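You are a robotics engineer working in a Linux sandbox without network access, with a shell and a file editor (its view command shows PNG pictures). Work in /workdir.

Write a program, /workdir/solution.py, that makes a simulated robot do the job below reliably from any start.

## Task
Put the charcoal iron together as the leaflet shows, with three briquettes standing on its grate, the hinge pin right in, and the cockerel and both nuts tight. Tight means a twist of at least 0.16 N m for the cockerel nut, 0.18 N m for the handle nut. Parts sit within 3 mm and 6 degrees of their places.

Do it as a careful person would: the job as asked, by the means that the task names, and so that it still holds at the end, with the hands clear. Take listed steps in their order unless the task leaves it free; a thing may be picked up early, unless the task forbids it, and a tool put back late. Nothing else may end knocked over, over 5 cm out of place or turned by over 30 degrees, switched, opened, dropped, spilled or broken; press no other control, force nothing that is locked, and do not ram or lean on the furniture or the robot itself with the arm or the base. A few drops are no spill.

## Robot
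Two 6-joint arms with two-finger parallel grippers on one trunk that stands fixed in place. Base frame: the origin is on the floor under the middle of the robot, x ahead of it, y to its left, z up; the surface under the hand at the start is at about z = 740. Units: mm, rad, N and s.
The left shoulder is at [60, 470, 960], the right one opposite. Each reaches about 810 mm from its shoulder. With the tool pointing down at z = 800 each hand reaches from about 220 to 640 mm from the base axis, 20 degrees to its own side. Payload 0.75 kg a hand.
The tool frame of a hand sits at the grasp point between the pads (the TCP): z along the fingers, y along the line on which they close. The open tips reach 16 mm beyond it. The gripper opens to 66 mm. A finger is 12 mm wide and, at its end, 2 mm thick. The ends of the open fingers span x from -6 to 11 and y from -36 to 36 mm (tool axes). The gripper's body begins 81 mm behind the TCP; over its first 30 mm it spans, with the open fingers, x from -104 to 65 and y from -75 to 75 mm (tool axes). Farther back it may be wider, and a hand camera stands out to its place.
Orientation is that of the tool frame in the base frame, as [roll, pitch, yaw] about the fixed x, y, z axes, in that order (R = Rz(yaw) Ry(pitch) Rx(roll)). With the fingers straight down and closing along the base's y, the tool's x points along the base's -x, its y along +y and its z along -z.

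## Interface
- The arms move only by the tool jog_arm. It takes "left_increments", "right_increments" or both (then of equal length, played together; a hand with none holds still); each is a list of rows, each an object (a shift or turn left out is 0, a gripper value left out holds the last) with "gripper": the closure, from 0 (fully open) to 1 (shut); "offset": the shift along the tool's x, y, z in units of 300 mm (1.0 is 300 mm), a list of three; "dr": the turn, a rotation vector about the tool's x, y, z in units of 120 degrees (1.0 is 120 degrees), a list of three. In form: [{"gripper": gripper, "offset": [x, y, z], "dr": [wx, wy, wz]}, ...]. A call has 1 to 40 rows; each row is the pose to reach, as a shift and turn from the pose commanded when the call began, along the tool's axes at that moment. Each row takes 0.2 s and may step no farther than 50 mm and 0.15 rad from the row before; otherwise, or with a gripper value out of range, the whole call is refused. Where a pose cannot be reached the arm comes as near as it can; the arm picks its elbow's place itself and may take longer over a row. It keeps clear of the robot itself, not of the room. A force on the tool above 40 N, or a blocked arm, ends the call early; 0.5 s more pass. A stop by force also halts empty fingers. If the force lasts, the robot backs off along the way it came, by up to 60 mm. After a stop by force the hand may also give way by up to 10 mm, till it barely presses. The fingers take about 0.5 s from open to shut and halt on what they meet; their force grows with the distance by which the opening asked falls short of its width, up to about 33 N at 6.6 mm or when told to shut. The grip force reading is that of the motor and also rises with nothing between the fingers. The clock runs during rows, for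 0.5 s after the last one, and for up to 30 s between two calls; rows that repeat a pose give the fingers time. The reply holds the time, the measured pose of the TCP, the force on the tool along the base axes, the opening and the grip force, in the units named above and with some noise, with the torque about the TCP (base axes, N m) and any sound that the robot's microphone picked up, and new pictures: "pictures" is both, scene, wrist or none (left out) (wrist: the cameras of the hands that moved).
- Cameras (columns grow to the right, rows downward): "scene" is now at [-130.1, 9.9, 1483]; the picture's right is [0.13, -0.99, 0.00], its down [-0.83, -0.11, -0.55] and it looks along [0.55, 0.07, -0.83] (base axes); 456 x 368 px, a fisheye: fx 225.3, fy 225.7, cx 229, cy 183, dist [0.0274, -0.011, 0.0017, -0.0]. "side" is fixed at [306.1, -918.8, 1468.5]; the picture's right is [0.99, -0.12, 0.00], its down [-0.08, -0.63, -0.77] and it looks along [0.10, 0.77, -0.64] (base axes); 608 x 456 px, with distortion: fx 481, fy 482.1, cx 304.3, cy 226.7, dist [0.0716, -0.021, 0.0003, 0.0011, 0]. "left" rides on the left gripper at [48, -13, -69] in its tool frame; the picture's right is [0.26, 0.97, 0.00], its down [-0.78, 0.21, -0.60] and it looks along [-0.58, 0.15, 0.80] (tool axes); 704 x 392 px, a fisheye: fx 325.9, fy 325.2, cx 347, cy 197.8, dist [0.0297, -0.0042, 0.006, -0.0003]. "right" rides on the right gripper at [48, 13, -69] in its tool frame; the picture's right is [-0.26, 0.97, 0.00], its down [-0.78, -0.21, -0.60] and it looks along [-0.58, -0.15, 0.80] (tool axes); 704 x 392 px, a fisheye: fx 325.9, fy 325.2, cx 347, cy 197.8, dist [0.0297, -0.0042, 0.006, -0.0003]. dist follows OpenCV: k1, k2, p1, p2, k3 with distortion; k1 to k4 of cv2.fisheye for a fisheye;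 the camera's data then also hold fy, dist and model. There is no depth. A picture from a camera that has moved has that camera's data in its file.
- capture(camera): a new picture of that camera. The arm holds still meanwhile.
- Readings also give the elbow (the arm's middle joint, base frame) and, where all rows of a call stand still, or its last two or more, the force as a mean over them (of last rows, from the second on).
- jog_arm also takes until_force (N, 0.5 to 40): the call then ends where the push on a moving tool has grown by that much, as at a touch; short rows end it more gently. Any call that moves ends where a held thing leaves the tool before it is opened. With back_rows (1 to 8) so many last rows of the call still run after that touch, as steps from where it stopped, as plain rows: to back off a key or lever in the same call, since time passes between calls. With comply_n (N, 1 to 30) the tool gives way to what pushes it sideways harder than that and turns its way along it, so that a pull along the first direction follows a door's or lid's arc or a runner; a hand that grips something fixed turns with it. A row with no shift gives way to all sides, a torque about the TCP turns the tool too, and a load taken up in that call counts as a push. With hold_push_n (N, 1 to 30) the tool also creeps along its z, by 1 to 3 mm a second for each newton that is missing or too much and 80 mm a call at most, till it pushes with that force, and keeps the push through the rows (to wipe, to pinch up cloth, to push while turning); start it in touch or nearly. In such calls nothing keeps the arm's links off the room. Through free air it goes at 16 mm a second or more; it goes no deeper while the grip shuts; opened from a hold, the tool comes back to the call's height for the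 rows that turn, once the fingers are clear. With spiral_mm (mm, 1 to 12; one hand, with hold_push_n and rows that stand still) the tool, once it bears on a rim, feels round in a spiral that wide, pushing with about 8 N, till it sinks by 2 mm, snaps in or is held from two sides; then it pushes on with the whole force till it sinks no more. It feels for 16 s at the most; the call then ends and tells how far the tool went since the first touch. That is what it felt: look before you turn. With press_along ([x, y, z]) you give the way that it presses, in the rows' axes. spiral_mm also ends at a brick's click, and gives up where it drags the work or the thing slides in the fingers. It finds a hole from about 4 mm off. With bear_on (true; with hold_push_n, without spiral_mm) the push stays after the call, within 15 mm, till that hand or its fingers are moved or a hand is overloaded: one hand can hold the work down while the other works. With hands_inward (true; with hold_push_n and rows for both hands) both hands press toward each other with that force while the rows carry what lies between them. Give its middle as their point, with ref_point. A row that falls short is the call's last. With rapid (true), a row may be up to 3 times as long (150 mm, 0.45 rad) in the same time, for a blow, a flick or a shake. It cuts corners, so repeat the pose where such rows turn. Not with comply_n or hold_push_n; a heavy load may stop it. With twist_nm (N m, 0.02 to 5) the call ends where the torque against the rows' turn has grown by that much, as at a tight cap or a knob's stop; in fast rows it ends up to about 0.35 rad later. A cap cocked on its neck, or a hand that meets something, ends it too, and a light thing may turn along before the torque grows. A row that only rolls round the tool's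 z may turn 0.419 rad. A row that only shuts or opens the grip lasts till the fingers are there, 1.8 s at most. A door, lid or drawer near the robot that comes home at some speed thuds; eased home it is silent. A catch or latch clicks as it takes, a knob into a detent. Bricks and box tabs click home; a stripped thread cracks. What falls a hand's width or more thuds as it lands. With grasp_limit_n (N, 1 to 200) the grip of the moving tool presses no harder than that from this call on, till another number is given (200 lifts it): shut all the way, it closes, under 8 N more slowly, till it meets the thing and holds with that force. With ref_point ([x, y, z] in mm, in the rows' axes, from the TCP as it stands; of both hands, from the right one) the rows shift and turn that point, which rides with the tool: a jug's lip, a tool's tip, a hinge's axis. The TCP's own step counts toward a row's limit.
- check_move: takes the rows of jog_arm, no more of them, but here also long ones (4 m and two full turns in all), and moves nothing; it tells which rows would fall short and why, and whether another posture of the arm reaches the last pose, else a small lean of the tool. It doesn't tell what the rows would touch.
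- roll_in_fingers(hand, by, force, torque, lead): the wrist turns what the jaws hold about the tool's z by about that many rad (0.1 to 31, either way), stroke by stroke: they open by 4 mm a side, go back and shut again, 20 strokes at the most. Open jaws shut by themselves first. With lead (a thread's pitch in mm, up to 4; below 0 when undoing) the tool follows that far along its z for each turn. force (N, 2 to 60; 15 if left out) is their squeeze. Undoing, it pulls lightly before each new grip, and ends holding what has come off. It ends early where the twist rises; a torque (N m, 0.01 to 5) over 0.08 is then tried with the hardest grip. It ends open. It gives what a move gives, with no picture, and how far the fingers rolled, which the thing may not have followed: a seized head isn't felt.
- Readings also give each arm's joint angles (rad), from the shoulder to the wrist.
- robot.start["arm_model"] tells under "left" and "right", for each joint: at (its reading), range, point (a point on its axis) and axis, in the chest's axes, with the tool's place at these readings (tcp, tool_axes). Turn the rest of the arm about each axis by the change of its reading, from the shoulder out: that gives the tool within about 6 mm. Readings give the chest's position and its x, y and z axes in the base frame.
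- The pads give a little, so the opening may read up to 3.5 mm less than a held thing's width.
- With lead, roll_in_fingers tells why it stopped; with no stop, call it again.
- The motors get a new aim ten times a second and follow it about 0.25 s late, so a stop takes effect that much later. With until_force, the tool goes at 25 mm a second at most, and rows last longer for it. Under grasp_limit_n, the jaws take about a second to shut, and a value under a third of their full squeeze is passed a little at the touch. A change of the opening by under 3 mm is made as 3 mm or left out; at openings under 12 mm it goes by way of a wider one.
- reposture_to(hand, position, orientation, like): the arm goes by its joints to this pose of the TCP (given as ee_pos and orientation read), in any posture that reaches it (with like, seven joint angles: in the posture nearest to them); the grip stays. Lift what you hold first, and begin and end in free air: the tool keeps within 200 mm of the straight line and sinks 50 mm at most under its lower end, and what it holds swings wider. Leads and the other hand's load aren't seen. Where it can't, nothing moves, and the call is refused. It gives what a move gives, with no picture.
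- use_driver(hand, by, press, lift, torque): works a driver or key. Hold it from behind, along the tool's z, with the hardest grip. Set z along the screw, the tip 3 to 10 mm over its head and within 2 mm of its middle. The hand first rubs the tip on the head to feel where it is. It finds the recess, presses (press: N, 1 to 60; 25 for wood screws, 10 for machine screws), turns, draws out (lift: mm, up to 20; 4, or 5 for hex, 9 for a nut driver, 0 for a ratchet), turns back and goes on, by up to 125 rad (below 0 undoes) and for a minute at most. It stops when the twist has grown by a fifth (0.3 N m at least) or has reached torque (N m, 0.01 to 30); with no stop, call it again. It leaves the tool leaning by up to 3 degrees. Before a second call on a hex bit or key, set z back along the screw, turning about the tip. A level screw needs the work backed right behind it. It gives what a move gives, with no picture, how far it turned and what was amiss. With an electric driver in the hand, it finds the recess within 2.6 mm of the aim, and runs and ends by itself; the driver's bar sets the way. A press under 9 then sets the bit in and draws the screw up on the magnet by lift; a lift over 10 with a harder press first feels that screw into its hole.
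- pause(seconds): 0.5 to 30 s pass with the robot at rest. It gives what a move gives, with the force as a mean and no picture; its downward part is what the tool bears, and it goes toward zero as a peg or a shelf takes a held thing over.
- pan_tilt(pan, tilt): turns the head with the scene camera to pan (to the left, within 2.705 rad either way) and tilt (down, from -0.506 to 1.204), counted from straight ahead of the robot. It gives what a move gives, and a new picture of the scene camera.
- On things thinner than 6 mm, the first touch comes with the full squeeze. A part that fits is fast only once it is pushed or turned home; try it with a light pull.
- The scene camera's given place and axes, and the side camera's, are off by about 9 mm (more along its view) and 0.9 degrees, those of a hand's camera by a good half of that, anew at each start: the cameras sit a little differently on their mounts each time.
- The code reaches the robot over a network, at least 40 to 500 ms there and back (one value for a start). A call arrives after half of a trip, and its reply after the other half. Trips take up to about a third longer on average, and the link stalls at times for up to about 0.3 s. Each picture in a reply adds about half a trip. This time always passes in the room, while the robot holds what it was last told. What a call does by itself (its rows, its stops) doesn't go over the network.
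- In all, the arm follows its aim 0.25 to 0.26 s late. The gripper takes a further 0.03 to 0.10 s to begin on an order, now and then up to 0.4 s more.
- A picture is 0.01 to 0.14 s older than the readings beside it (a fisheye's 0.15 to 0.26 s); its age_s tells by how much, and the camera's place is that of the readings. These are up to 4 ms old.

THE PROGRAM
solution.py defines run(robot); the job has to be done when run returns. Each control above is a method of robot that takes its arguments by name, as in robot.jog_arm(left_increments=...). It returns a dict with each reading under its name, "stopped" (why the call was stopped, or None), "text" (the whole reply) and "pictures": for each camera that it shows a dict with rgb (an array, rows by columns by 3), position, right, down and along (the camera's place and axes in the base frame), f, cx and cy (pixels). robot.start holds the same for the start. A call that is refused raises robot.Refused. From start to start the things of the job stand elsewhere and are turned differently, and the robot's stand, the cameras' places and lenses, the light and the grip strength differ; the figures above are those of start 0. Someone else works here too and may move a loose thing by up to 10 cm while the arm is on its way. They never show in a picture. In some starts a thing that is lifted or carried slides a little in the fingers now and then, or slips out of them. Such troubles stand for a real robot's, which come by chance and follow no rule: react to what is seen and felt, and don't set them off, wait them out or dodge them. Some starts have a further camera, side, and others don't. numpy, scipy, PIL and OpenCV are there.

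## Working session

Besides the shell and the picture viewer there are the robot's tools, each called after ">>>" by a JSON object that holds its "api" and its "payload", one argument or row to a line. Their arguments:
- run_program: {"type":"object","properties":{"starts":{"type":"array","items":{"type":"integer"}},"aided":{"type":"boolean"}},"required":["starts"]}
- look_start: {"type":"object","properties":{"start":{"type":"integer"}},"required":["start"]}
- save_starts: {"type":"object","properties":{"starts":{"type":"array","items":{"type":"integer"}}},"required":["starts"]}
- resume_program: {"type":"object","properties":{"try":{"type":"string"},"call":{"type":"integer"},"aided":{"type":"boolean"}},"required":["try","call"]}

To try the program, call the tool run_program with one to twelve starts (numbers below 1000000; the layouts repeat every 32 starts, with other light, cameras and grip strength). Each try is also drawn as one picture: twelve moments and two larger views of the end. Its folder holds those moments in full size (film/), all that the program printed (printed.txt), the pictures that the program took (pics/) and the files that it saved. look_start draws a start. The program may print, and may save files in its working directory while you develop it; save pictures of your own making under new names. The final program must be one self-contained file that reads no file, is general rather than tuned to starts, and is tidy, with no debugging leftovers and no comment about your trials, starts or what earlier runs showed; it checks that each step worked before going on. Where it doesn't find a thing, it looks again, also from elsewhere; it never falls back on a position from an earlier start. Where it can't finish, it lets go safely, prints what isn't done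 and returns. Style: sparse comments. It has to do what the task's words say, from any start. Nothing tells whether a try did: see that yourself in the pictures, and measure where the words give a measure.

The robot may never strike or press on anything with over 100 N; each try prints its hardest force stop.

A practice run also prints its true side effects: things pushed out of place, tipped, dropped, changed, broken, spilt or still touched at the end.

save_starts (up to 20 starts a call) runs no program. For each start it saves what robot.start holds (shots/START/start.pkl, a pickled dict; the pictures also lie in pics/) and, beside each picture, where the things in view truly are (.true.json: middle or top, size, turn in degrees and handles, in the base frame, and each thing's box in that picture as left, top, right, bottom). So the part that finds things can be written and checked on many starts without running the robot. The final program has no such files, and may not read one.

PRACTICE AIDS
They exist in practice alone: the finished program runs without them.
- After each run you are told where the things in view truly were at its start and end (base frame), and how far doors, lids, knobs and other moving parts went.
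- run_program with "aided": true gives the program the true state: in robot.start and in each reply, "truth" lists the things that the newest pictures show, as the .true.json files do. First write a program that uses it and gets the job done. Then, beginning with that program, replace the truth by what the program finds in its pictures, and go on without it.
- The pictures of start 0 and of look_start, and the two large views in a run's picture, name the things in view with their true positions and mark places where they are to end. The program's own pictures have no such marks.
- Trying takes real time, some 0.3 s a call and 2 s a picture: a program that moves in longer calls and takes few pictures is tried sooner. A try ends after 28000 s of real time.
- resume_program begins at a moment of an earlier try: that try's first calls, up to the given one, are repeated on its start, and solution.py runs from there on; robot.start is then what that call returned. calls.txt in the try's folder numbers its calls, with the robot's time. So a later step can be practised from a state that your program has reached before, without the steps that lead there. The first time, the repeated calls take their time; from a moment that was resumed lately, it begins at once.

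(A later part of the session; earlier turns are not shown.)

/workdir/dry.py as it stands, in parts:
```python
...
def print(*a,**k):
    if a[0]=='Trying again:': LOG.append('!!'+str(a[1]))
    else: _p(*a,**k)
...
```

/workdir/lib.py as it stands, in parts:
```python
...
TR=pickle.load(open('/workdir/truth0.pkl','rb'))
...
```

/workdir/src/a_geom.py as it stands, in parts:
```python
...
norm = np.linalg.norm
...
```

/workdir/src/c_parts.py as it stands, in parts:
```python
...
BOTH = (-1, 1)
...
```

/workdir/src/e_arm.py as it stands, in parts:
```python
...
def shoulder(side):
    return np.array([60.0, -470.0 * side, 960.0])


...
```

```bash
cd /workdir && cat src/e_arm.py lib.py devtail.py
```

```text
# The arms. Their six joints are the waist, shoulder, elbow, forearm roll, wrist pitch and wrist roll.

LOW = np.array([-1.9, -1.815, 0.035, -3.054, 0.15, -3.054])
HIGH = np.array([1.9, 1.2217, 3.1067, 3.054, 2.199, 3.054])
# With these limits the left elbow stays under the shelf on the wall
STOOPED = np.array([-1.9, 0.04, 0.035, -3.054, 0.15, -3.054])
PARKED = np.array([0.1, 0.14, 1.35, 0, 1.95, 0])
UPPER_ARM, CRANK, FOREARM, HAND = np.hypot(300, 59.55), np.arctan2(59.55, 300), 300.0, 199.8
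OPEN = 66.0
DOWN = turn(Y, 180)
PAD = shift(3.4, 0, 10)
DRAG = np.array([0.08, 0.2, 0.18, 0.1, 0.13, 0.14]) * DEG


def shoulder(side):
    return np.array([60.0, -470.0 * side, 960.0])


def forward(side, q):
    a = np.moveaxis(np.asarray(q), -1, 0) / DEG
    return (frame(shoulder(side)) @ turn(Z, side * a[0]) @ turn(Y, a[1]) @ shift(59.55, 0, 300) @ turn(Y, a[2] - 90)
            @ shift(FOREARM) @ turn(X, side * a[3]) @ turn(Y, a[4]) @ turn(X, side * a[5]) @ shift(HAND) @ turn(Y, 90))


def span(weight):
    """How far the wrist may go from the shoulder. Farther out, a load makes the joints' friction read as a blow."""
    return UPPER_ARM + FOREARM - 6 - 150 * weight ** 2


def inverse(side, T, weight=0.0):
    """The joints for tool poses, and how far (rad) they are from a limit, negative beyond it."""
    w = T[..., :3, 3] - T[..., :3, 2] * HAND - shoulder(side)
    waist, r = np.arctan2(w[..., 1], w[..., 0]), np.hypot(w[..., 0], w[..., 1])
    spare = span(weight) - norm(w, axis=-1)
    d = np.clip(norm(w, axis=-1), 30, UPPER_ARM + FOREARM - 3)
    rise = np.arctan2(r, w[..., 2])
    upper = rise - np.arccos((UPPER_ARM ** 2 + d * d - FOREARM ** 2) / (2 * UPPER_ARM * d))
    pitch = np.arctan2(UPPER_ARM * np.cos(upper) - d * np.cos(rise), d * np.sin(rise) - UPPER_ARM * np.sin(upper))
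    M = turn(Y, -pitch / DEG) @ turn(Z, -waist / DEG) @ T @ turn(Y, -90)
    q = np.stack([side * waist, upper - CRANK, pitch + np.pi / 2 - upper + CRANK,
                  side * np.arctan2(M[..., 1, 0], -M[..., 2, 0]), np.arccos(np.clip(M[..., 0, 0], -1, 1)),
                  side * np.arctan2(M[..., 0, 1], M[..., 0, 2])], -1)
    return q, np.minimum(np.minimum(q - LOW, HIGH - q).min(-1), spare / 100)


def drawn_in(side, T, weight):
    """Tool poses, shifted level toward the shoulder as far as it takes to keep the arm well bent."""
    w = T[..., :3, 3] - T[..., :3, 2] * HAND - shoulder(side)
    excess = norm(w[..., :2], axis=-1) - np.sqrt(np.maximum((span(weight) - 12) ** 2 - w[..., 2] ** 2, 1))
    return frame(-np.maximum(excess, 0)[..., None] * unit(w * [1, 1, 0])) @ T


def attitude(yaw=0.0, lean=0.0, toward=0.0):
    """A tool that points down, turned by yaw and then leant so that its fingers point toward a heading."""
    return turn(Z, toward) @ turn(Y, -np.asarray(lean)) @ turn(Z, np.asarray(yaw) - toward) @ DOWN


def eased(n):
    t = np.arange(1, n + 1) / n
    return t - 0.4 * np.sin(2 * np.pi * t) / (2 * np.pi)


class Arm:
    """One arm. Its joints truly stand at the readings plus the offsets, which the filter finds."""

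    def __init__(self, robot, name, slot):
        self.robot, self.name, self.side = robot, name, 1 if name == "right" else -1
        self.slot, self.mount_slot = slice(slot, slot + 6), slice(slot + 6, slot + 12)
        self.low = LOW if name == "right" else STOOPED
        self.offsets, self.sense, self.drag = np.zeros(6), np.zeros(6), DRAG.copy()
        self.doubt = np.diag(np.r_[np.zeros(6), 0.3 * DRAG] ** 2)
        self.held, self.width, self.opening, self.halted = None, 0.0, OPEN, False
        self.unlearn()
        self.take(robot.start)
        self.lose_step()
        self.read_at_picture = self.read
        self.mount = inv(self.reading) @ camera_pose(robot.start["pictures"][name])

    def take(self, reply):
        def value(key):
            return np.array(reply[f"{self.name}_{key}"])

        self.reply = reply
        self.reading = frame(value("ee_pos"), Rotation.from_euler("xyz", value("orientation")).as_matrix())
        self.read = inverse(self.side, self.reading)[0]
        self.gap, self.force = float(value("finger_gap")), value("wrist_force")
        return reply

    @property
    def joints(self):
        return self.read + self.offsets

    @property
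    def pose(self):
        return forward(self.side, self.joints)

    @property
    def weight(self):
        return self.held.kind.weight if self.held else 0.0

    @property
    def emptied(self):
        """Whether the fingers have lost what they held."""
        return bool(self.held) and self.gap < min(self.width - 3, 3)

    @property
    def wrist(self):
        """The roll that the tool was last sent to, in degrees."""
        return self.side * self.goal[5] / DEG

    @property
    def goal(self):
        """The joints that the arm was last sent to."""
        return self.target + self.offsets

    def jacobian(self, q):
        return untwist(inv(forward(self.side, q)) @ forward(self.side, q + 1e-5 * np.eye(6))).T / 1e-5

    def solve(self, T, weight=0.0):
        q, slack = inverse(self.side, T, weight)
        return q, np.minimum(slack, np.minimum(q - self.offsets - self.low, HIGH - q + self.offsets).min(-1))

    def lags(self, q):
        """How far the soft joints come to rest from their aims: by weight and, either way, by friction."""
        reach = norm((carry(forward(self.side, q), -110 * Z) - shoulder(self.side))[..., :2], axis=-1)
        elbow = UPPER_ARM * np.sin(q[..., 1] + CRANK)
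        own = np.stack([reach + 0.8 * elbow, reach - elbow], -1) @ np.eye(6)[1:3] * DEG / 600
        load = np.stack([reach, reach - elbow], -1) @ np.eye(6)[1:3] * self.weight * DEG / 400
        return self.sag + own + load, self.drag + abs(own + 0.3 * load) * [0, 0.5, 0.25, 0, 0, 0]

    def play(self, path, opening=None, rest=0, pictures="none", **options):
        """Runs through a path of joints, aiming past them by their lag, and lets the arm rest for some rows."""
        aims, place, targets = [self.aim], self.read, np.asarray(path) - self.offsets
        self.sense = np.zeros(6)
        for self.target, sag, drag in zip(targets, *self.lags(targets)):
            moving = abs(self.target - place) > 0.04 * DEG
            self.sense = np.where(moving, np.sign(self.target - place), self.sense)
            place = np.where(moving, self.target, place)
            aim = np.where(self.sense != 0, self.target - sag + self.sense * drag, aims[-1])
            aim = np.clip(aim, LOW - 0.05 * np.eye(6)[4], HIGH)
            move = untwist(inv(forward(self.side, aims[-1])) @ forward(self.side, aim))
            aims += list(np.linspace(aims[-1], aim, int(max(norm(move[:3]) / 46, norm(move[3:]) / 0.112)) + 2)[1:])
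        while len(aims) > 1:
            T, self.aim, aims = forward(self.side, aims[:23]), aims[:23][-1], aims[22:]
            last = len(aims) < 2
            self.send(inv(T[0]) @ T[1:], opening, rest * last, pictures=pictures if last else "none", **options)
            if self.halted:
                break

    def send(self, moves, opening=None, rest=0, **options):
        rows = [{"offset": (s[:3] / 300).tolist(), "dr": (s[3:] / (120 * DEG)).tolist()} for s in untwist(moves)]
        rows += rows[-1:] * rest
        if opening is not None:
            self.opening = opening
            rows = [dict(row, gripper=1 - opening / OPEN) for row in rows]
        reply = self.take(self.robot.jog_arm(**{self.name + "_increments": rows}, **options))
        self.halted = bool(reply["stopped"]) or "out of reach" in reply["text"]
        if self.halted or {"hold_push_n", "comply_n"} & set(options):
            self.lose_step()
        return reply

    def lose_step(self):
        """A call that ends early or gives way leaves the commanded pose known only roughly."""
        self.target, self.aim, self.in_step = self.read, self.read - self.lags(self.read)[0], False

    def regain_step(self):
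        if self.in_step:
            return
        self.aim = np.clip(self.read - self.lags(self.read)[0], LOW + 0.02, HIGH - 0.02)
        T = forward(self.side, self.aim)
        self.take(self.robot.reposture_to(
            hand=self.name, position=T[:3, 3].tolist(), like=np.insert(self.aim, 2, 0).tolist(),
            orientation=Rotation.from_matrix(T[:3, :3]).as_euler("xyz").tolist()))
        self.target, self.in_step = self.read, True

    def unlearn(self):
        """The sag changes with the posture and the load."""
        self.sag = np.zeros(6)
        self.doubt[:6] = self.doubt[:, :6] = 0
        self.doubt[:6, :6] = np.diag((np.array([0.1, 0.3, 0.35, 0.2, 0.3, 0.2]) * DEG) ** 2)

    def between(self, a, b, step, straight=False):
        """Joints on the way from a to b, near enough to one another to be rows."""
        T = forward(self.side, a + np.outer(np.linspace(0, 1, 11), b - a))
        moves = untwist(inv(T[:-1]) @ T[1:])
        t = eased(int(14 * max(norm(moves[:, :3], axis=1).max() / step, norm(moves[:, 3:], axis=1).max() / 0.105)) + 1)
        if straight and abs(b - a).max() < 1:
            return inverse(self.side, blend(T[0], T[-1], t))[0]
        return a + np.outer(t, b - a)

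    def glide(self, T, step=12, opening=None, rest=2, **options):
        """Moves the tool in a straight line."""
        start = forward(self.side, self.goal)
        move = untwist(inv(start) @ T)
        n = int(max(norm(move[:3]) / step, norm(move[3:]) / 0.08)) + 1
        self.play(self.solve(blend(start, T, np.arange(1, n + 1) / n))[0], opening, rest, **options)

    def roll(self, degrees, pace=23, rest=2, **options):
        """Turns the last joint alone, by so many degrees a row."""
        n = int(abs(degrees) / pace) + 1
        change = self.side * degrees * DEG * np.eye(6)[5]
        self.aim, self.target = self.aim + change, self.target + change
        self.send(turn(Z, degrees * np.arange(1, n + 1) / n), rest=rest, **options)

    def miss(self, point=PAD):
        """How far a point of the tool is from where it was sent, in the robot's axes."""
        return (forward(self.side, self.goal) @ point - self.pose @ point)[:3, 3]

    def tune(self):
        """Learns the joints' sag and drag from where the last move, a free one, has ended."""
        moved = self.sense != 0
        J = self.jacobian(self.joints)
        back = np.linalg.inv(J)
        noise = back @ spread(0.3, 0.08) @ back.T + np.eye(6) * (0.04 * DEG) ** 2
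        H = np.c_[np.eye(6), -np.diag(self.sense)][moved]
        self.doubt[:6, :6] += 0.3 * noise + np.diag((np.array([0, 0.03, 0.03, 0, 0, 0]) * DEG) ** 2)
        gain = np.linalg.solve(H @ self.doubt @ H.T + noise[moved][:, moved], H @ self.doubt).T
        change = gain @ (self.read - self.target)[moved]
        self.sag, self.drag = self.sag + change[:6], np.maximum(self.drag + change[6:], 0)
        self.doubt -= gain @ H @ self.doubt
        self.sense = np.zeros(6)

    def grip(self, opening, **options):
        """Moves the fingers alone."""
        self.opening = opening
        return self.take(self.robot.jog_arm(**{self.name + "_increments": [{"gripper": 1 - opening / OPEN}]}, **options))
import pickle,json,glob,time,os,sys
from plot import plot,grid
for f in sorted(glob.glob('/workdir/src/*.py')): exec(compile(open(f).read(),f,'exec'))
def TRACE(*a): pass
np.set_printoptions(linewidth=200,suppress=True,precision=2)
TR=pickle.load(open('/workdir/truth0.pkl','rb'))
def gam(im,g=.6): return (255*(im/255.)**g).astype(np.uint8)
def pack(ims,path='/workdir/v/a.png',W=1900):
    rows=[[]];w=0
    for i in ims:
        if w+i.shape[1]>W and rows[-1]: rows.append([]);w=0
        rows[-1].append(i);w+=i.shape[1]
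    R=[np.hstack([cv2.copyMakeBorder(i,0,max(j.shape[0] for j in r)-i.shape[0],0,0,0) for i in r]) for r in rows]
    W=max(r.shape[1] for r in R)
    cv2.imwrite(path,np.vstack([cv2.copyMakeBorder(r,0,0,0,W-r.shape[1],0) for r in R]))
def rpose(r,h): return frame(r[h+'_ee_pos'],Rotation.from_euler('xyz',r[h+'_orientation']).as_matrix())
TN={'body':'charcoal iron body','lid':'iron lid','grate':'fire grate','briquette':'charcoal briquette','shutter':'air shutter','hinge pin':'hinge pin','cockerel':'cockerel nut','short sleeve':'short sleeve','long sleeve':'long sleeve','shield':'heat shield','handle':'wooden handle','nut':'handle nut'}
def draw(w,v,z=1.,things=None,g=.7):
    im=cv2.resize(gam(v.rgb,g)[...,::-1],None,fx=z,fy=z,interpolation=cv2.INTER_CUBIC);b=inv(w.camera(v))
    im=(im*(.6+.4/255*cv2.resize(v.free,im.shape[1::-1]))[...,None]).astype(np.uint8)
    for t in things or w.things:
        T=b@t.pose;e=(v.whole if t.parent is v.arm else v).edges_of(t.shape,T,[(o.shape,b@o.pose) for o in w.things if o is not t],pitch=3);uv=v.project(carry(T,e.P))
        for (x,y),r in zip((uv+.5)*z-.5,e.rim): cv2.circle(im,(int(x*16),int(y*16)),10,((0,0,255) if r else (0,255,0)) if t in v.seen else (255,0,0),-1,16,4)
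    return im[::-1,::-1].copy()
def report(w,st):
    out=[];A=[];B=[]
    near=lambda t:min((np.array(x['centre']) for x in TR[st%32] if x['name']==TN.get(t.kind.name)),key=lambda c:norm(c-t.centre))
    ts=[t for t in w.things if t.kind.name in TN]
    D=np.array([t.centre-near(t) for t in ts]);C=np.array([np.r_[t.centre[:2]-[450,0],300] for t in ts])/300;ok=norm(D,axis=1)<18
    M=np.linalg.lstsq(C[ok],D[ok],rcond=None)[0];R=D-C@M
    for k in [k for f in FAMILIES for k in f]:
        if len(w.all(k))<k.count: out.append(f'MISSING {k.name}')
        for t in w.all(k):
            if t in ts:
                d=R[ts.index(t)]
                out.append(f"{k.name[:3]}{100*getattr(t,'rating',0):.0f}"+(f' {np.round(d,0)}' if norm(d)>2.5 and not(k is NUT and norm(d)>30) else ''))
    return ' '.join(out)+f' off {M[2].round()}'
def load_log(run):
    L=pickle.load(open(f'/workdir/runs/{run}/log.pkl','rb'))
    fs={k:sorted(glob.glob(f'/workdir/runs/{run}/pics/*_{k}.png')) for k in('left','right','scene','side')}
    for l in L:
        for k,p in l['reply']['pictures'].items(): p['file']=fs[k].pop(0) if fs[k] else None
    return L
def with_rgb(l):
    r=dict(l['reply']);r['pictures']={k:dict(p,rgb=cv2.imread(p['file'])[...,::-1].copy()) for k,p in r['pictures'].items()};return r
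def survey_log(run,n=14):
    L=load_log(run);w=Planner(SimpleNamespace(start=L[0]['reply']));V=[]
    for l in L[1:]:
        for k in l['reply']['pictures']:
            if k in('left','right') and len(V)<n:
                a=w.arms[k=='right'];a.take(with_rgb(l));V.append(w.open_view(a))
    return w,V

class Pk(pickle.Pickler):
    def persistent_id(s,o):
        if isinstance(o,Kind): return 'K',o.name
        if isinstance(o,Shape):
            return next(('S',k.name) for k in KINDS if k.shape is o)
        if isinstance(o,View) or type(o).__name__=='Recorder': return 'N',''
        if isinstance(o,Grip) and id(o) in GRIPID: return 'G',GRIPID[id(o)]
class Unpk(pickle.Unpickler):
    def find_class(s,m,n): return globals()[n] if n in('Job','Planner','Arm','Thing','Grip') else Job if n=='Dry' else super().find_class(m,n)
    def persistent_load(s,p):
        K={k.name:k for k in KINDS}
        return K[p[1]] if p[0]=='K' else K[p[1]].shape if p[0]=='S' else K[p[1][0]].grips[p[1][1]] if p[0]=='G' else None
KINDS=[k for f in FAMILIES for k in f]+[STAND,LEAFLET]
GRIPID={id(g):(k.name,i) for k in KINDS for i,g in enumerate(k.grips)}
def dump(w,path):
    for a in w.arms: a.reply=dict(a.reply,pictures={})
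    Pk(open(path,'wb')).dump(w)
def why(w,t,pose=None,way=None,top=6):
    pose=t.pose if pose is None else pose;k=t.kind;rows=[]
    for arm in w.arms:
        for g in w.grips(k,arm):
            if way is not None and not g.final: continue
            c=effort(arm,pose@k.same@g.T,g.opening,k.weight)
            for s in np.argsort(c)[:24]:
                if np.isfinite(c[s]):
                    e,gaps=w.hindrance(arm,t,pose@k.same[s],g,LIFTS if way is None else way,())
                    worst=sorted(gaps.items(),key=lambda x:x[1])[:2]
                    rows.append((c[s]+e if np.isfinite(e) else 99-min(gaps.values(),default=-50),f"{arm.name[0]} g{k.grips.index(g)} w{g.width} lean{angle((pose@k.same[s]@g.T)[:3,2],-Z):.0f} c{c[s]:.1f} e{e:.1f} "+' '.join(f"{'table' if o is None else 'platform' if o is PLATFORM else o.kind.name}{v:.1f}" for o,v in worst)))
    print(' ',k.name,carry(pose,k.shape.centre).round(),len(rows),'options');[print('    ',r[1]) for r in sorted(rows)[:top]]
def load(path): return Unpk(open(path,'rb')).load()
def topview(w,extra=(),z=.6):
    im=cv2.cvtColor(np.uint8(150+100*(w.inland>0)),cv2.COLOR_GRAY2BGR);im=cv2.resize(im,None,fx=3*z,fy=3*z)
    px=lambda P:np.int32(cell_of(P)*3*z)
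    for t in w.things: cv2.fillConvexPoly(im,cv2.convexHull(px(carry(t.pose,t.shape.corners))),[(60,60,60),(200,120,0),(0,170,220),(0,0,200),(130,180,230),(255,255,255)][t.kind.tone]) if t.kind in FIXED else 0
    for t in w.things: cv2.fillConvexPoly(im,cv2.convexHull(px(carry(t.pose,t.shape.corners))),[(60,60,60),(200,120,0),(0,170,220),(0,0,200),(130,180,230),(255,255,255)][t.kind.tone]) if t.kind not in FIXED else 0
    for P,c in extra: cv2.polylines(im,[cv2.convexHull(px(P))],True,c,1)
    return im.transpose(1,0,2)[::-1,::-1][:,int(120*z):-int(120*z)].copy()
class Unpk2(Unpk):
    def persistent_load(s,p): return globals()[p[1]] if p[0]=='C' else KINDS[[k.name for k in KINDS].index(p[1][0])].grips[0] if p[0]=='G' else super().persistent_load(p)
def loadck(run,n): return Unpk2(open(f'/workdir/runs/{run}/ck/{n}.pkl','rb')).load()
def rectify(v,T,xs,ys,z,k=8):
    x,y=np.meshgrid(np.arange(xs[0],xs[1],1/k),np.arange(ys[1],ys[0],-1/k));uv=v.project(carry(T,np.dstack([x,y,0*x+z]).reshape(-1,3))).reshape(*x.shape,2)
    im=cv2.remap(gam(v.rgb)[...,::-1].copy(),np.float32(uv),None,cv2.INTER_CUBIC)
    for a in range(int(np.ceil(xs[0]/10))*10,xs[1],10): cv2.line(im,((a-xs[0])*k,0),((a-xs[0])*k,12),(0,0,255));cv2.putText(im,str(a),((a-xs[0])*k+2,24),0,.45,(0,0,255))
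    for a in range(int(np.ceil(ys[0]/10))*10,ys[1],10): cv2.line(im,(0,(ys[1]-a)*k),(12,(ys[1]-a)*k),(0,0,255));cv2.putText(im,str(a),(14,(ys[1]-a)*k),0,.45,(0,0,255))
    return im


# ---- dev only
import pickle,os,time,glob,json,traceback
cv2.setNumThreads(1)
np.set_printoptions(linewidth=200,suppress=True,precision=1)
class Recorder:
    def __init__(s,robot,n=0):
        s.robot=robot;s.start=robot.start;s.Refused=robot.Refused;s.n=n;s.log=[];s.keep('start',{},robot.start)
    def keep(s,name,kw,r):
        s.last=r;r=dict(r);r['pictures']={k:{a:b for a,b in p.items() if a!='rgb'} for k,p in r.get('pictures',{}).items()}
        s.log.append(dict(n=s.n,name=name,kw=kw,reply=r))
    def __getattr__(s,name):
        def f(**kw):
            s.n+=1;r=getattr(s.robot,name)(**kw);s.keep(name,kw,r);return r
        return f
    def save(s): pickle.dump(s.log,open('log.pkl','wb'))
KINDS=[k for f in FAMILIES for k in f]+[STAND,LEAFLET]
GRIPID={id(g):(k.name,i) for k in KINDS for i,g in enumerate(k.grips)}
class Pk(pickle.Pickler):
    def persistent_id(s,o):
        if isinstance(o,Kind): return 'K',o.name
        if isinstance(o,Step): return 'T',STEPS.index(o)
        if isinstance(o,type) and issubclass(o,Exception): return 'N',''
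        if isinstance(o,Shape): return next(('S',k.name) for k in KINDS if k.shape is o)
        if isinstance(o,(View,Recorder)): return 'N',''
        if isinstance(o,Grip) and id(o) in GRIPID: return 'G',GRIPID[id(o)]
        if isinstance(o,type) and o.__name__ in('Job','Arm','Thing','Grip','Fitting'): return 'C',o.__name__
class Unpk(pickle.Unpickler):
    def persistent_load(s,p):
        K={k.name:k for k in KINDS}
        return STEPS[p[1]] if p[0]=='T' else K[p[1]] if p[0]=='K' else K[p[1]].shape if p[0]=='S' else K[p[1][0]].grips[min(p[1][1],len(K[p[1][0]].grips)-1)] if p[0]=='G' else globals()[p[1]] if p[0]=='C' else None
def draw(w,v,z=1.,g=.7):
    im=cv2.resize((255*(v.rgb/255.)**g).astype(np.uint8)[...,::-1],None,fx=z,fy=z,interpolation=cv2.INTER_CUBIC);b=inv(w.camera(v))
    for t in w.things:
        if t.kind in FIXED or norm(carry(b,t.centre))>330: continue
        T=b@t.pose;e=(v.whole if t.parent is v.arm else v).edges_of(t.shape,T,[(o.shape,b@o.pose) for o in w.things if o is not t],pitch=5);uv=v.project(carry(T,e.P))
        for (x,y),r in zip((uv+.5)*z-.5,e.rim): cv2.circle(im,(int(x*16),int(y*16)),10,((0,0,255) if r else (0,255,0)) if t in v.seen else (255,0,0),-1,16,4)
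    return im[::-1,::-1].copy()
def fmt(a):
    if isinstance(a,Arm): return f"{a.name[0]} gap{a.gap:.1f} F{a.force.round()}"
    if isinstance(a,Thing): return a.kind.name+str(a.centre.round())
    if isinstance(a,Grip): return f"w{a.width}"
    if isinstance(a,(float,np.floating)): return f"{a:.1f}"
    return str(a)
def say(*a):
    print(f"{R.n} {R.last['time']:.0f}s",*[fmt(x) for x in a],file=LOG,flush=True)
def ckname(r): return f"{r['time']:.0f}_{r['left_ee_pos'][0]:.0f}_{r['right_ee_pos'][0]:.0f}"
class Stop(Exception): pass
def TRACE(w,what,*a):
    if what=='step':
        for arm in w.arms: arm.reply=dict(arm.reply,pictures={})
        w.call=R.n;w.sig=np.r_[R.last['time'],R.last['left_ee_pos'],R.last['right_ee_pos']]
        os.makedirs('ck',exist_ok=True);Pk(open(f'ck/{R.n}.pkl','wb')).dump(w);np.save(f'ck/{R.n}.npy',w.sig)
        say('== CK',len(w.fitted),f'cpu{time.process_time():.0f}')
        if len(w.fitted)>=STOP_AT: raise Stop
        if STOP_HELD and len(w.fitted)>=STOP_AT-1 and any(a.held and a.held.grip.final for a in w.arms): raise Stop
    elif what=='look':
        v,wanted,seen=a;os.makedirs('dbg',exist_ok=True)
        cv2.imwrite(f'dbg/{R.n:04d}.jpg',draw(w,v,1.5),[cv2.IMWRITE_JPEG_QUALITY,88])
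        ts=list(wanted)+[t for t in [v.arm.held] if t and t not in wanted]
        say('look',v.arm.name[0],*[f"{t.kind.name}:{v.seen[t].score:.2f}/{v.seen[t].share:.2f}{v.seen[t].error[:3]}{v.seen[t].error[3:]/DEG}" if t in v.seen else t.kind.name+':-' for t in ts])
    elif what=='identify': say('identify missing',[k.name for k in w.missing()])
    elif what=='plan': say('plan',a[0],' '.join(f"{l.arm.name[0]}{angle((l.pose@l.grip.T)[:3,2],-Z):.0f}@{carry(l.pose,a[0].shape.centre)[:2].round()}" for l in a[1]) if a[1] else 'NONE')
    elif what=='drags':
        at=lambda T:f"{carry(T,FOOTING)[:2].round()}{heading(T[:,0]):.0f}"
        say('drags',at(a[0].pose),*[f"{d.arm.name[0]}{d.grip.T[:2,3].round()}n{len(d.path)}->{at(d.path[-1])}c{int(d.crowd).bit_count()}" for d in a[1]])
    elif what=='dragged':
        at=lambda T:f"{carry(T,FOOTING)[:2].round()}{heading(T[:,0]):.0f}"
        say('dragged',at(a[0].pose),'hand',at(a[2]),'plan',at(a[1].path[-1]))
    elif what=='drag': say(what,a[0],a[0].miss(),untwist(inv(forward(a[0].side,a[0].goal))@a[0].pose)[3:]/DEG,a[0].reply['stopped'])
    elif what=='seated': say(what,a[0],a[1][:3],a[1][3:]/DEG,f'score{a[2].score:.2f} n{a[2].count:.0f} share{a[2].share:.2f}')
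    else: say(what,*a)
_print=print
def print(*a,**k):
    if 'file' in k: return _print(*a,**k)
    _print(f"{R.n} {R.last['time']:.0f}s",*a);say('!!',*a)
def run(robot):
    global R,LOG
    LOG=open('trace.txt','w');R=Recorder(robot);job=None
    if robot.start['time']>5:
        r=robot.start;sig=np.r_[r['time'],r['left_ee_pos'],r['right_ee_pos']]
        fs=sorted(glob.glob('/workdir/runs/*/ck/*.npy'),key=os.path.getmtime)[::-1]
        f=min(fs,key=lambda f:norm((np.load(f)-sig)*([.02]+[1]*6)).round(1));_print('resume',f[14:],norm(np.load(f)-sig).round(1))
        job=Unpk(open(f[:-3]+'pkl','rb')).load();R.n=job.call;job.setbacks=Trouble,robot.Refused;job.pending=getattr(job,'pending',None)
        for a in job.arms: a.robot=R;a.take(dict(r,pictures={}));a.drag=DRAG.copy() if '016_' in f else a.drag;a.sag=a.sag*('016_' not in f)
    try:
        job=job or Job(R);done=job.work();job.retire();_print('FINISHED' if done else 'GAVE UP')
    except Stop: pass
    except Exception: say(traceback.format_exc());_print(traceback.format_exc()[-400:])
    finally: R.save();_print('fitted',len(job.fitted),'calls',R.n,'t',R.last['time'],'cpu',round(time.process_time()))
```

```bash
cd /workdir && cat src/f_world.py
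```

```text
# What is known of the things on the table

CELL = 3.0
GRID = np.stack(np.meshgrid(np.arange(201, 840, CELL), np.arange(-780, 780, CELL), TABLE), -1)[:, :, 0]


def cell_of(P):
    return (P[..., :2] - GRID[0, 0, :2]) / CELL


class Kind:
    """A sort of part: how it looks, how it can lie, which turns leave it the same, and how it can be held."""

    def __init__(self, name, shape, tone, rests, count=1, same=(), grips=(), squeeze=40, weight=0.0):
        self.name, self.shape, self.tone, self.count = name, shape, tone, count
        self.squeeze, self.weight = squeeze, weight
        self.middle = frame(shape.centre)
        self.same = np.array([self.middle @ S @ inv(self.middle) for S in same] or [np.eye(4)])
        self.grips = [g for group in grips for g in group]
        self.rests = []
        coloured = shape.edges[shape.tone == tone, :2].reshape(-1, 3)
        for R, period in rests:
            T = frame(R=R[:3, :3]) @ frame(-(coloured.min(0) + coloured.max(0)) / 2)
            self.rests.append((shift(z=R[2, 3] - carry(T, shape.corners)[:, 2].min()) @ T, period))


class Thing:
    """A part at a pose in the frame of its parent, which is an arm, another thing or, as None, the robot."""

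    def __init__(self, kind, local, slot):
        self.kind, self.shape, self.local, self.slot = kind, kind.shape, local, slot
        self.parent, self.grip, self.misses = None, None, 0

    @property
    def pose(self):
        return self.local if self.parent is None else self.parent.pose @ self.local

    @property
    def centre(self):
        return carry(self.pose, self.shape.centre)

    @property
    def root(self):
        return self.parent.root if isinstance(self.parent, Thing) else self

    def doubt(self, mm, degrees):
        """A covariance in the thing's frame, given about its centre in the robot's axes or, if held, about the pads."""
        A = adjoint(inv(self.local) @ PAD if isinstance(self.parent, Arm) else inv(self.pose) @ frame(self.centre))
        return A @ spread(mm, degrees) @ A.T


class World:
    def __init__(self, robot):
        self.arms = Arm(robot, "left", 0), Arm(robot, "right", 12)
        self.things, self.tints = [], {}
        self.inland = np.full(GRID.shape[:2], 255, np.uint8)
        self.bounds = np.array([(0, -570, TABLE + 150), (690, 570, 2000)])
        self.P = np.zeros((24 + 6 * 24,) * 2)
        for arm in self.arms:
            self.P[arm.slot, arm.slot] = np.diag((np.array([1, 1, 1, 3, 3, 3]) * DEG) ** 2)
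            self.P[arm.mount_slot, arm.mount_slot] = spread((3, 3, 5.5), 0.3)

    def all(self, kind):
        return [t for t in self.things if t.kind is kind]

    def add(self, kind, pose, mm, degrees):
        taken = {t.slot.start for t in self.things}
        first = next(i for i in range(24, len(self.P), 6) if i not in taken)
        thing = Thing(kind, pose, slice(first, first + 6))
        self.things.append(thing)
        self.put(thing, None, pose, mm, degrees)
        return thing

    def put(self, thing, parent, local, mm, degrees):
        thing.parent, thing.local = parent, local
        self.P[thing.slot] = self.P[:, thing.slot] = 0
        self.loosen(thing, mm, degrees)

    def loosen(self, thing, mm, degrees):
        self.P[thing.slot, thing.slot] += thing.doubt(mm, degrees)

    def hand_over(self, thing, parent):
        """Ties a thing to another parent where it is."""
        J, local = self.jacobian(thing), thing.pose
        if parent is not None:
            local = inv(parent.pose) @ local
            J = J - adjoint(inv(local)) @ self.jacobian(parent)
        A = np.eye(len(self.P))
        A[thing.slot] = J
        self.P = A @ self.P @ A.T
        thing.parent, thing.local = parent, local

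    def jacobian(self, item, read=None):
        J = np.zeros((6, len(self.P)))
        if isinstance(item, Arm):
            J[:, item.slot] = item.jacobian((item.read if read is None else read) + item.offsets)
        elif item is not None:
            J = adjoint(inv(item.local)) @ self.jacobian(item.parent)
            J[:, item.slot] += np.eye(6)
        return J

    def correct(self, J, error, noise):
        gain = np.linalg.solve(J @ self.P @ J.T + noise, J @ self.P).T
        x = gain @ error
        self.P = self.P - gain @ (J @ self.P)
        self.P = (self.P + self.P.T) / 2
        for arm in self.arms:
            arm.offsets, arm.mount = arm.offsets + x[arm.slot], arm.mount @ twist(x[arm.mount_slot])
        for thing in self.things:
            thing.local = thing.local @ twist(x[thing.slot])

    def remember(self):
        return self.P.copy(), [(a, a.offsets, a.mount) for a in self.arms], [(t, t.local) for t in self.things]

    def restore(self, memory):
        self.P, self.things = memory[0].copy(), [t for t, _ in memory[2]]
        for arm, offsets, mount in memory[1]:
            arm.offsets, arm.mount = offsets, mount
        for thing, local in memory[2]:
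            thing.local = local

    # Seeing

    def camera(self, view):
        return forward(view.arm.side, view.read + view.arm.offsets) @ view.arm.mount

    def open_view(self, arm):
        """Prepares the newest picture of a hand, in which its own fingers tell where the camera sits."""
        view = View(arm.reply["pictures"][arm.name], self.tints.get(arm.name))
        self.tints[arm.name] = view.tint
        view.arm, view.read, view.seen = arm, arm.read, {}
        view.fingers = finger_shape(round(max(arm.gap, 0), 1))
        if arm.held is None and arm.gap > 60:
            J = np.zeros((6, len(self.P)))
            J[:, arm.mount_slot] = -adjoint(arm.mount)
            fit = view.seek(view.fingers, inv(arm.mount), J @ self.P @ J.T + spread(0.3, 0.05), pitch=8)
            if fit.score > 0.4 and fit.doubt < 25:
                self.correct(J, fit.error, fit.noise + spread(0.2, 0.3))
        view.whole = copy.copy(view)
        view.free = view.free * ~view.covered([(view.fingers, inv(arm.mount))], 0.9)
        return view

    def match(self, view, thing, mm=0.8, degrees=0.8, use=True):
        """Fits a thing in a picture, and learns from the fit if it is a good one."""
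        back = inv(self.camera(view))
        T = back @ thing.pose
        others = [(t.shape, back @ t.pose) for t in self.things if t is not thing]
        others = [(s, U) for s, U in others if overlap(s, U, thing.shape, T)]
        lens = view
        if thing.parent is view.arm:
            lens, others = view.whole, others + [(view.fingers, inv(view.arm.mount))]
        J = adjoint(inv(view.arm.mount)) @ self.jacobian(view.arm, view.read)
        J[:, view.arm.mount_slot] += np.eye(6)
        J = self.jacobian(thing) - adjoint(inv(T)) @ J
        S = J @ self.P @ J.T
        fit = lens.seek(thing.shape, T, S + thing.doubt(mm, degrees), others)
        loose = np.sqrt(np.trace(S[:3, :3])) > 12
        fit.good = fit.score > 0.33 + 0.1 * loose and fit.share > 0.15 + 0.3 * loose and fit.count > 25 and fit.doubt < 20
        if fit.good and use:
            sight = thing.shape.centre - inv(T)[:3, 3]
            noise = fit.noise + thing.doubt(0.15 + 0.0005 * norm(sight), 0.1 + 6 / thing.shape.radius)
            noise[:3, :3] += np.outer(sight, sight) * (0.001 + 0.14 / thing.shape.radius) ** 2
            if fit.error @ np.linalg.solve(S + noise, fit.error) > 25:
                self.loosen(thing, 2 * mm, 2 * degrees)
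            self.correct(J, fit.error, noise)
            view.seen[thing] = fit
        return fit

    def ground(self, kind, xy):
        """The height of what a thing at xy lies on, and whether it surely lies flat there."""
        for board in self.all(BOARD) if kind.shape.radius < 80 else ():
            beyond = (abs(carry(inv(board.pose), np.r_[xy, TABLE])[:2]) - [80, 125]).max()
            if beyond < kind.shape.radius:
                return TABLE + 8 * (beyond < 0), False
        return TABLE, kind not in (PIN, SHIELD, COCKEREL)

    def mask_known(self, views):
        for view in views:
            back = inv(self.camera(view))
            known = [(t.shape, back @ t.pose) for t in self.things if t.kind is not BOARD]
            view.unexplained = view.free * ~view.covered(known + [(PLATFORM, back)], 3)

    def plan_of(self, views, tone, height):
        """A map of the table: how well the pictures agree on a colour that no known thing explains."""
        like, weight = np.zeros(GRID.shape[:2]), np.full(GRID.shape[:2], 0.02)
        for view in views:
            Q = carry(inv(self.camera(view)), GRID + height * Z)
            uv = view.project(Q)
            w = view.shows(uv) * pick(view.unexplained, uv) * (300 / norm(Q, axis=2)) ** 3
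            like += w * pick(view.like[tone], uv)
            weight += w
        return np.uint8(255 * like / weight)

    def map_room(self, views):
        """Finds the table's top and the leaflet that stands on it."""
        self.mask_known(views)
        bare, middle, options = self.plan_of(views, BARE, 0), shift(450), []
        for yaw in np.arange(-8, 8.1, 0.5):
            T = middle @ turn(Z, yaw) @ inv(middle)
            turned = np.pad(pick(bare, cell_of(carry(T, GRID))), ((1, 1), (0, 0)))
            along, across = np.gradient(turned[130:390, :60].mean(0)), np.gradient(turned[:, 40:170].mean(1))[1:-1]
            edges = GRID[0, along.argmax(), 0], GRID[across.argmax(), 0, 1], GRID[across.argmin(), 0, 1]
            options.append((2 * along.max() + np.ptp(across), edges, T))
        _, (front, right, left), T = max(options, key=lambda option: option[0])
        x, y, _ = carry(inv(T), GRID).transpose(2, 0, 1)
        self.inland = np.uint8(np.clip(np.min([x - front, y - right, left - y], 0), 0, 255))
        self.bounds = np.array([(0, right - 20, TABLE), (900, left + 20, 2000)])
        if left > shoulder(-1)[1] + 160:
            self.arms[0].low = LOW
        paper = self.plan_of(views, STEEL, 2)
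        x, y, yaw = mesh(np.arange(500, 820, 5), np.arange(-350, 351, 10), np.arange(-40, 41, 2))
        feet = shift(x, y, TABLE) @ turn(Z, yaw)
        along = np.outer(np.linspace(-195, 195, 14), Y)
        ends = np.outer([-222, 222] * 2, Y) + np.outer([10, 10, 25, 25], X)
        front, behind, beside = (pick(paper, cell_of(carry(feet, P))).mean(1) for P in (along - 6 * X, along + 6 * X, ends))
        score = behind - front - 0.2 * beside
        if score.max() > 0.25:
            self.add(LEAFLET, feet[score.argmax()], 0, 0)

    def clues(self, views, tone, size):
        """Places on the table, likeliest first, where something of this colour is not yet accounted for."""
        height = 25 if tone == IRON else 13
        like = np.float32(self.plan_of(views, tone, height)) / 255
        like = np.where(self.inland > 9, like, cv2.blur(like * (self.inland > 9), (5, 5)))
        like = cv2.GaussianBlur(like, (0, 0), size / 4 / CELL) - cv2.GaussianBlur(like, (0, 0), size / CELL)
        if tone == STEEL:
            like += np.max([self.plan_of(views, BORE, z + board) for z in (SHORT, LONG) for board in (0, 8)], 0) / 255 \
                * (self.inland > 3)
        peaks = np.argwhere((like >= cv2.dilate(like, np.ones((int(size / CELL) | 1,) * 2))) & (like > 0.12))
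        return [GRID[i] + height * Z for i in sorted(map(tuple, peaks), key=lambda i: -like[i])]

    def guesses(self, kinds, point, views):
        """Poses of these kinds near a point that suit the picture with the best look at it, best first."""
        def clearness(view):
            Q = carry(inv(self.camera(view)), point + np.c_[circle(0.7 * size, 12), np.zeros(12)])
            return view.shows(view.project(Q)).mean() ** 2 / norm(Q[0]) ** 2

        size = max(kind.shape.radius for kind in kinds)
        found = []
        for view in sorted(views, key=clearness, reverse=True)[:2]:
            camera = self.camera(view)
            back = inv(camera)
            unsure = np.sqrt(np.trace(self.P[view.arm.slot, view.arm.slot]))
            for kind in kinds:
                radius = kind.shape.radius
                reach = view.f[0] * ((0.5 * radius + 6) / norm(point - camera[:3, 3]) + min(unsure, 0.06))
                best = []
                for rest, period in kind.rests:
                    for yaw in np.arange(0, period, 10 if radius > 50 else 15):
                        T = shift(*point[:2], self.ground(kind, point[:2])[0]) @ turn(Z, yaw) @ rest
                        best += [(*hit, T) for hit in view.scan(kind.shape, back @ T, reach, keep=1)]
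                for score, U, T in sorted(best, key=lambda b: -b[0])[:3]:
                    centre = carry(T, kind.shape.centre)
                    ray = camera[:3, :3] @ carry(U, kind.shape.centre)
                    moved = camera[:3, 3] + ray * (centre[2] - camera[2, 3]) / ray[2] - centre
                    found.append((score, kind, frame(moved) @ T, view))
        return sorted([f for f in found if f[0] > 0.3], key=lambda f: -f[0])

    def try_guess(self, kind, pose, first, views):
        """Adds a thing on trial and rates how well all the pictures bear it out."""
        flat = self.ground(kind, carry(pose, kind.shape.centre)[:2])[1]
        thing = self.add(kind, pose, (1, 1, 0.3 if flat else 3), (0.2, 0.2, 7) if flat else (4, 4, 8))
        camera = self.jacobian(first.arm, first.read)
        self.loosen(thing, (4 + np.sqrt(np.trace((camera @ self.P @ camera.T)[:3, :3]))) * np.array([1, 1, 0]), 0)
        fits = [self.match(first, thing)]
        thing.rating = 0.0
        if fits[0].good:
            rest = sorted(views, key=lambda v: (v.arm is not first.arm, norm(self.camera(v)[:3, 3] - thing.centre)))
            fits += [self.match(v, thing) for v in rest if v is not first]
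            weights = np.array([f.count * f.share for f in fits])
            thing.rating = weights @ [f.score for f in fits] / (weights.sum() + 0.35 * kind.shape.radius)
        return thing

    def discover(self, kinds, views, patience=1):
        """Looks in the pictures for those of these kinds that are still missing."""
        def missing():
            return [kind for kind in kinds if len(self.all(kind)) < kind.count]

        def taken(point):
            return any(t.shape.depth(carry(inv(t.pose), [point - 12 * Z]))[0] < 6 for t in self.things if t.kind.tone == tone)

        if not missing():
            return
        self.mask_known(views)
        tone, size = kinds[0].tone, min(np.ptp(kind.shape.corners, axis=0)[:2].min() for kind in missing())
        likely = []
        for point in self.clues(views, tone, size)[:patience * (4 + 3 * len(kinds))]:
            if not missing() or taken(point):
                continue
            before, trials = self.remember(), []
            for _, kind, pose, view in self.guesses(missing(), point, views)[:6]:
                trials.append((self.try_guess(kind, pose, view, views).rating, kind, pose, view, point))
                self.restore(before)
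            best = max(trials, key=lambda trial: trial[0], default=[0])
            if DEBUG and trials: print('   ', point, best[1].name, round(best[0], 2))
            if best[0] > 0.6:
                self.try_guess(*best[1:4], views)
            elif best[0] > 0.42:
                likely.append(best)
        for _, kind, pose, view, point in sorted(likely, key=lambda trial: -trial[0]):
            before = self.remember()
            if kind in missing() and not taken(point) and self.try_guess(kind, pose, view, views).rating < 0.4:
                self.restore(before)


def overlap(a, A, b, B):
    """Whether shape a at A can hide some of shape b at B from the origin."""
    p, q = carry(A, a.centre), carry(B, b.centre)
    wide = np.arcsin(min(a.radius / norm(p), 1)) + np.arcsin(min(b.radius / norm(q), 1))
    return norm(p) - a.radius < norm(q) + b.radius and (angle(p, q) * DEG < wide or norm(p) < a.radius)
```

```bash
cd /workdir && export OMP_NUM_THREADS=1 && cp -r src src_v4 && python3 - <<'E'
exec(open('lib.py').read())
for st in range(32):
    out=[]
    for x in TR[st]:
        if x['name'] in('cockerel nut',): out.append((np.round(x['centre']),x['foot_top_z'],round(x['tilt']),round(x['yaw'])))
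    if st<12: print(st,out)
import collections
far=collections.defaultdict(list)
for st in range(32):
    for x in TR[st]:
        c=np.array(x['centre']);far[x['name']].append(min(norm((c-shoulder(s))[:2]) for s in BOTH))
for k,v in far.items(): print(k,np.sort(v)[-5:].round(),np.sort(v)[:3].round())
E
```

```text
0 [(array([ 261., -194.,  749.]), [731.0, 766.0], 100, 0)]
1 [(array([ 289., -256.,  749.]), [731.0, 766.0], 100, 35)]
2 [(array([ 282., -377.,  749.]), [731.0, 766.0], 100, -43)]
3 [(array([ 304., -244.,  752.]), [740.0, 765.0], 90, 138)]
4 [(array([ 350., -242.,  757.]), [739.0, 774.0], 100, -70)]
5 [(array([ 392., -134.,  752.]), [740.0, 765.0], 90, -23)]
6 [(array([ 433., -199.,  757.]), [739.0, 774.0], 100, 46)]
7 [(array([ 283., -424.,  749.]), [731.0, 766.0], 100, 7)]
8 [(array([ 311., -365.,  753.]), [731.0, 774.0], 110, -50)]
9 [(array([ 366., -534.,  749.]), [731.0, 766.0], 100, -88)]
10 [(array([ 285., -292.,  752.]), [732.0, 772.0], 94, 40)]
11 [(array([ 405., -402.,  749.]), [731.0, 766.0], 100, -131)]
charcoal iron body [673. 677. 679. 684. 694.] [407. 498. 556.]
air shutter [667. 667. 670. 679. 723.] [338. 388. 395.]
fire grate [500. 504. 504. 514. 521.] [388. 396. 402.]
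charcoal briquette [689. 690. 692. 694. 695.] [383. 408. 423.]
iron lid [377. 379. 382. 391. 412.] [233. 257. 270.]
hinge pin [441. 443. 446. 447. 456.] [279. 325. 333.]
heat shield [620. 627. 636. 681. 698.] [450. 463. 474.]
wooden handle [546. 565. 565. 665. 685.] [348. 407. 431.]
short sleeve [602. 624. 681. 693. 699.] [225. 229. 236.]
long sleeve [658. 664. 672. 680. 737.] [236. 244. 263.]
cockerel nut [373. 382. 391. 461. 472.] [228. 241. 243.]
handle nut [559. 562. 567. 581. 626.] [236. 347. 382.]
```

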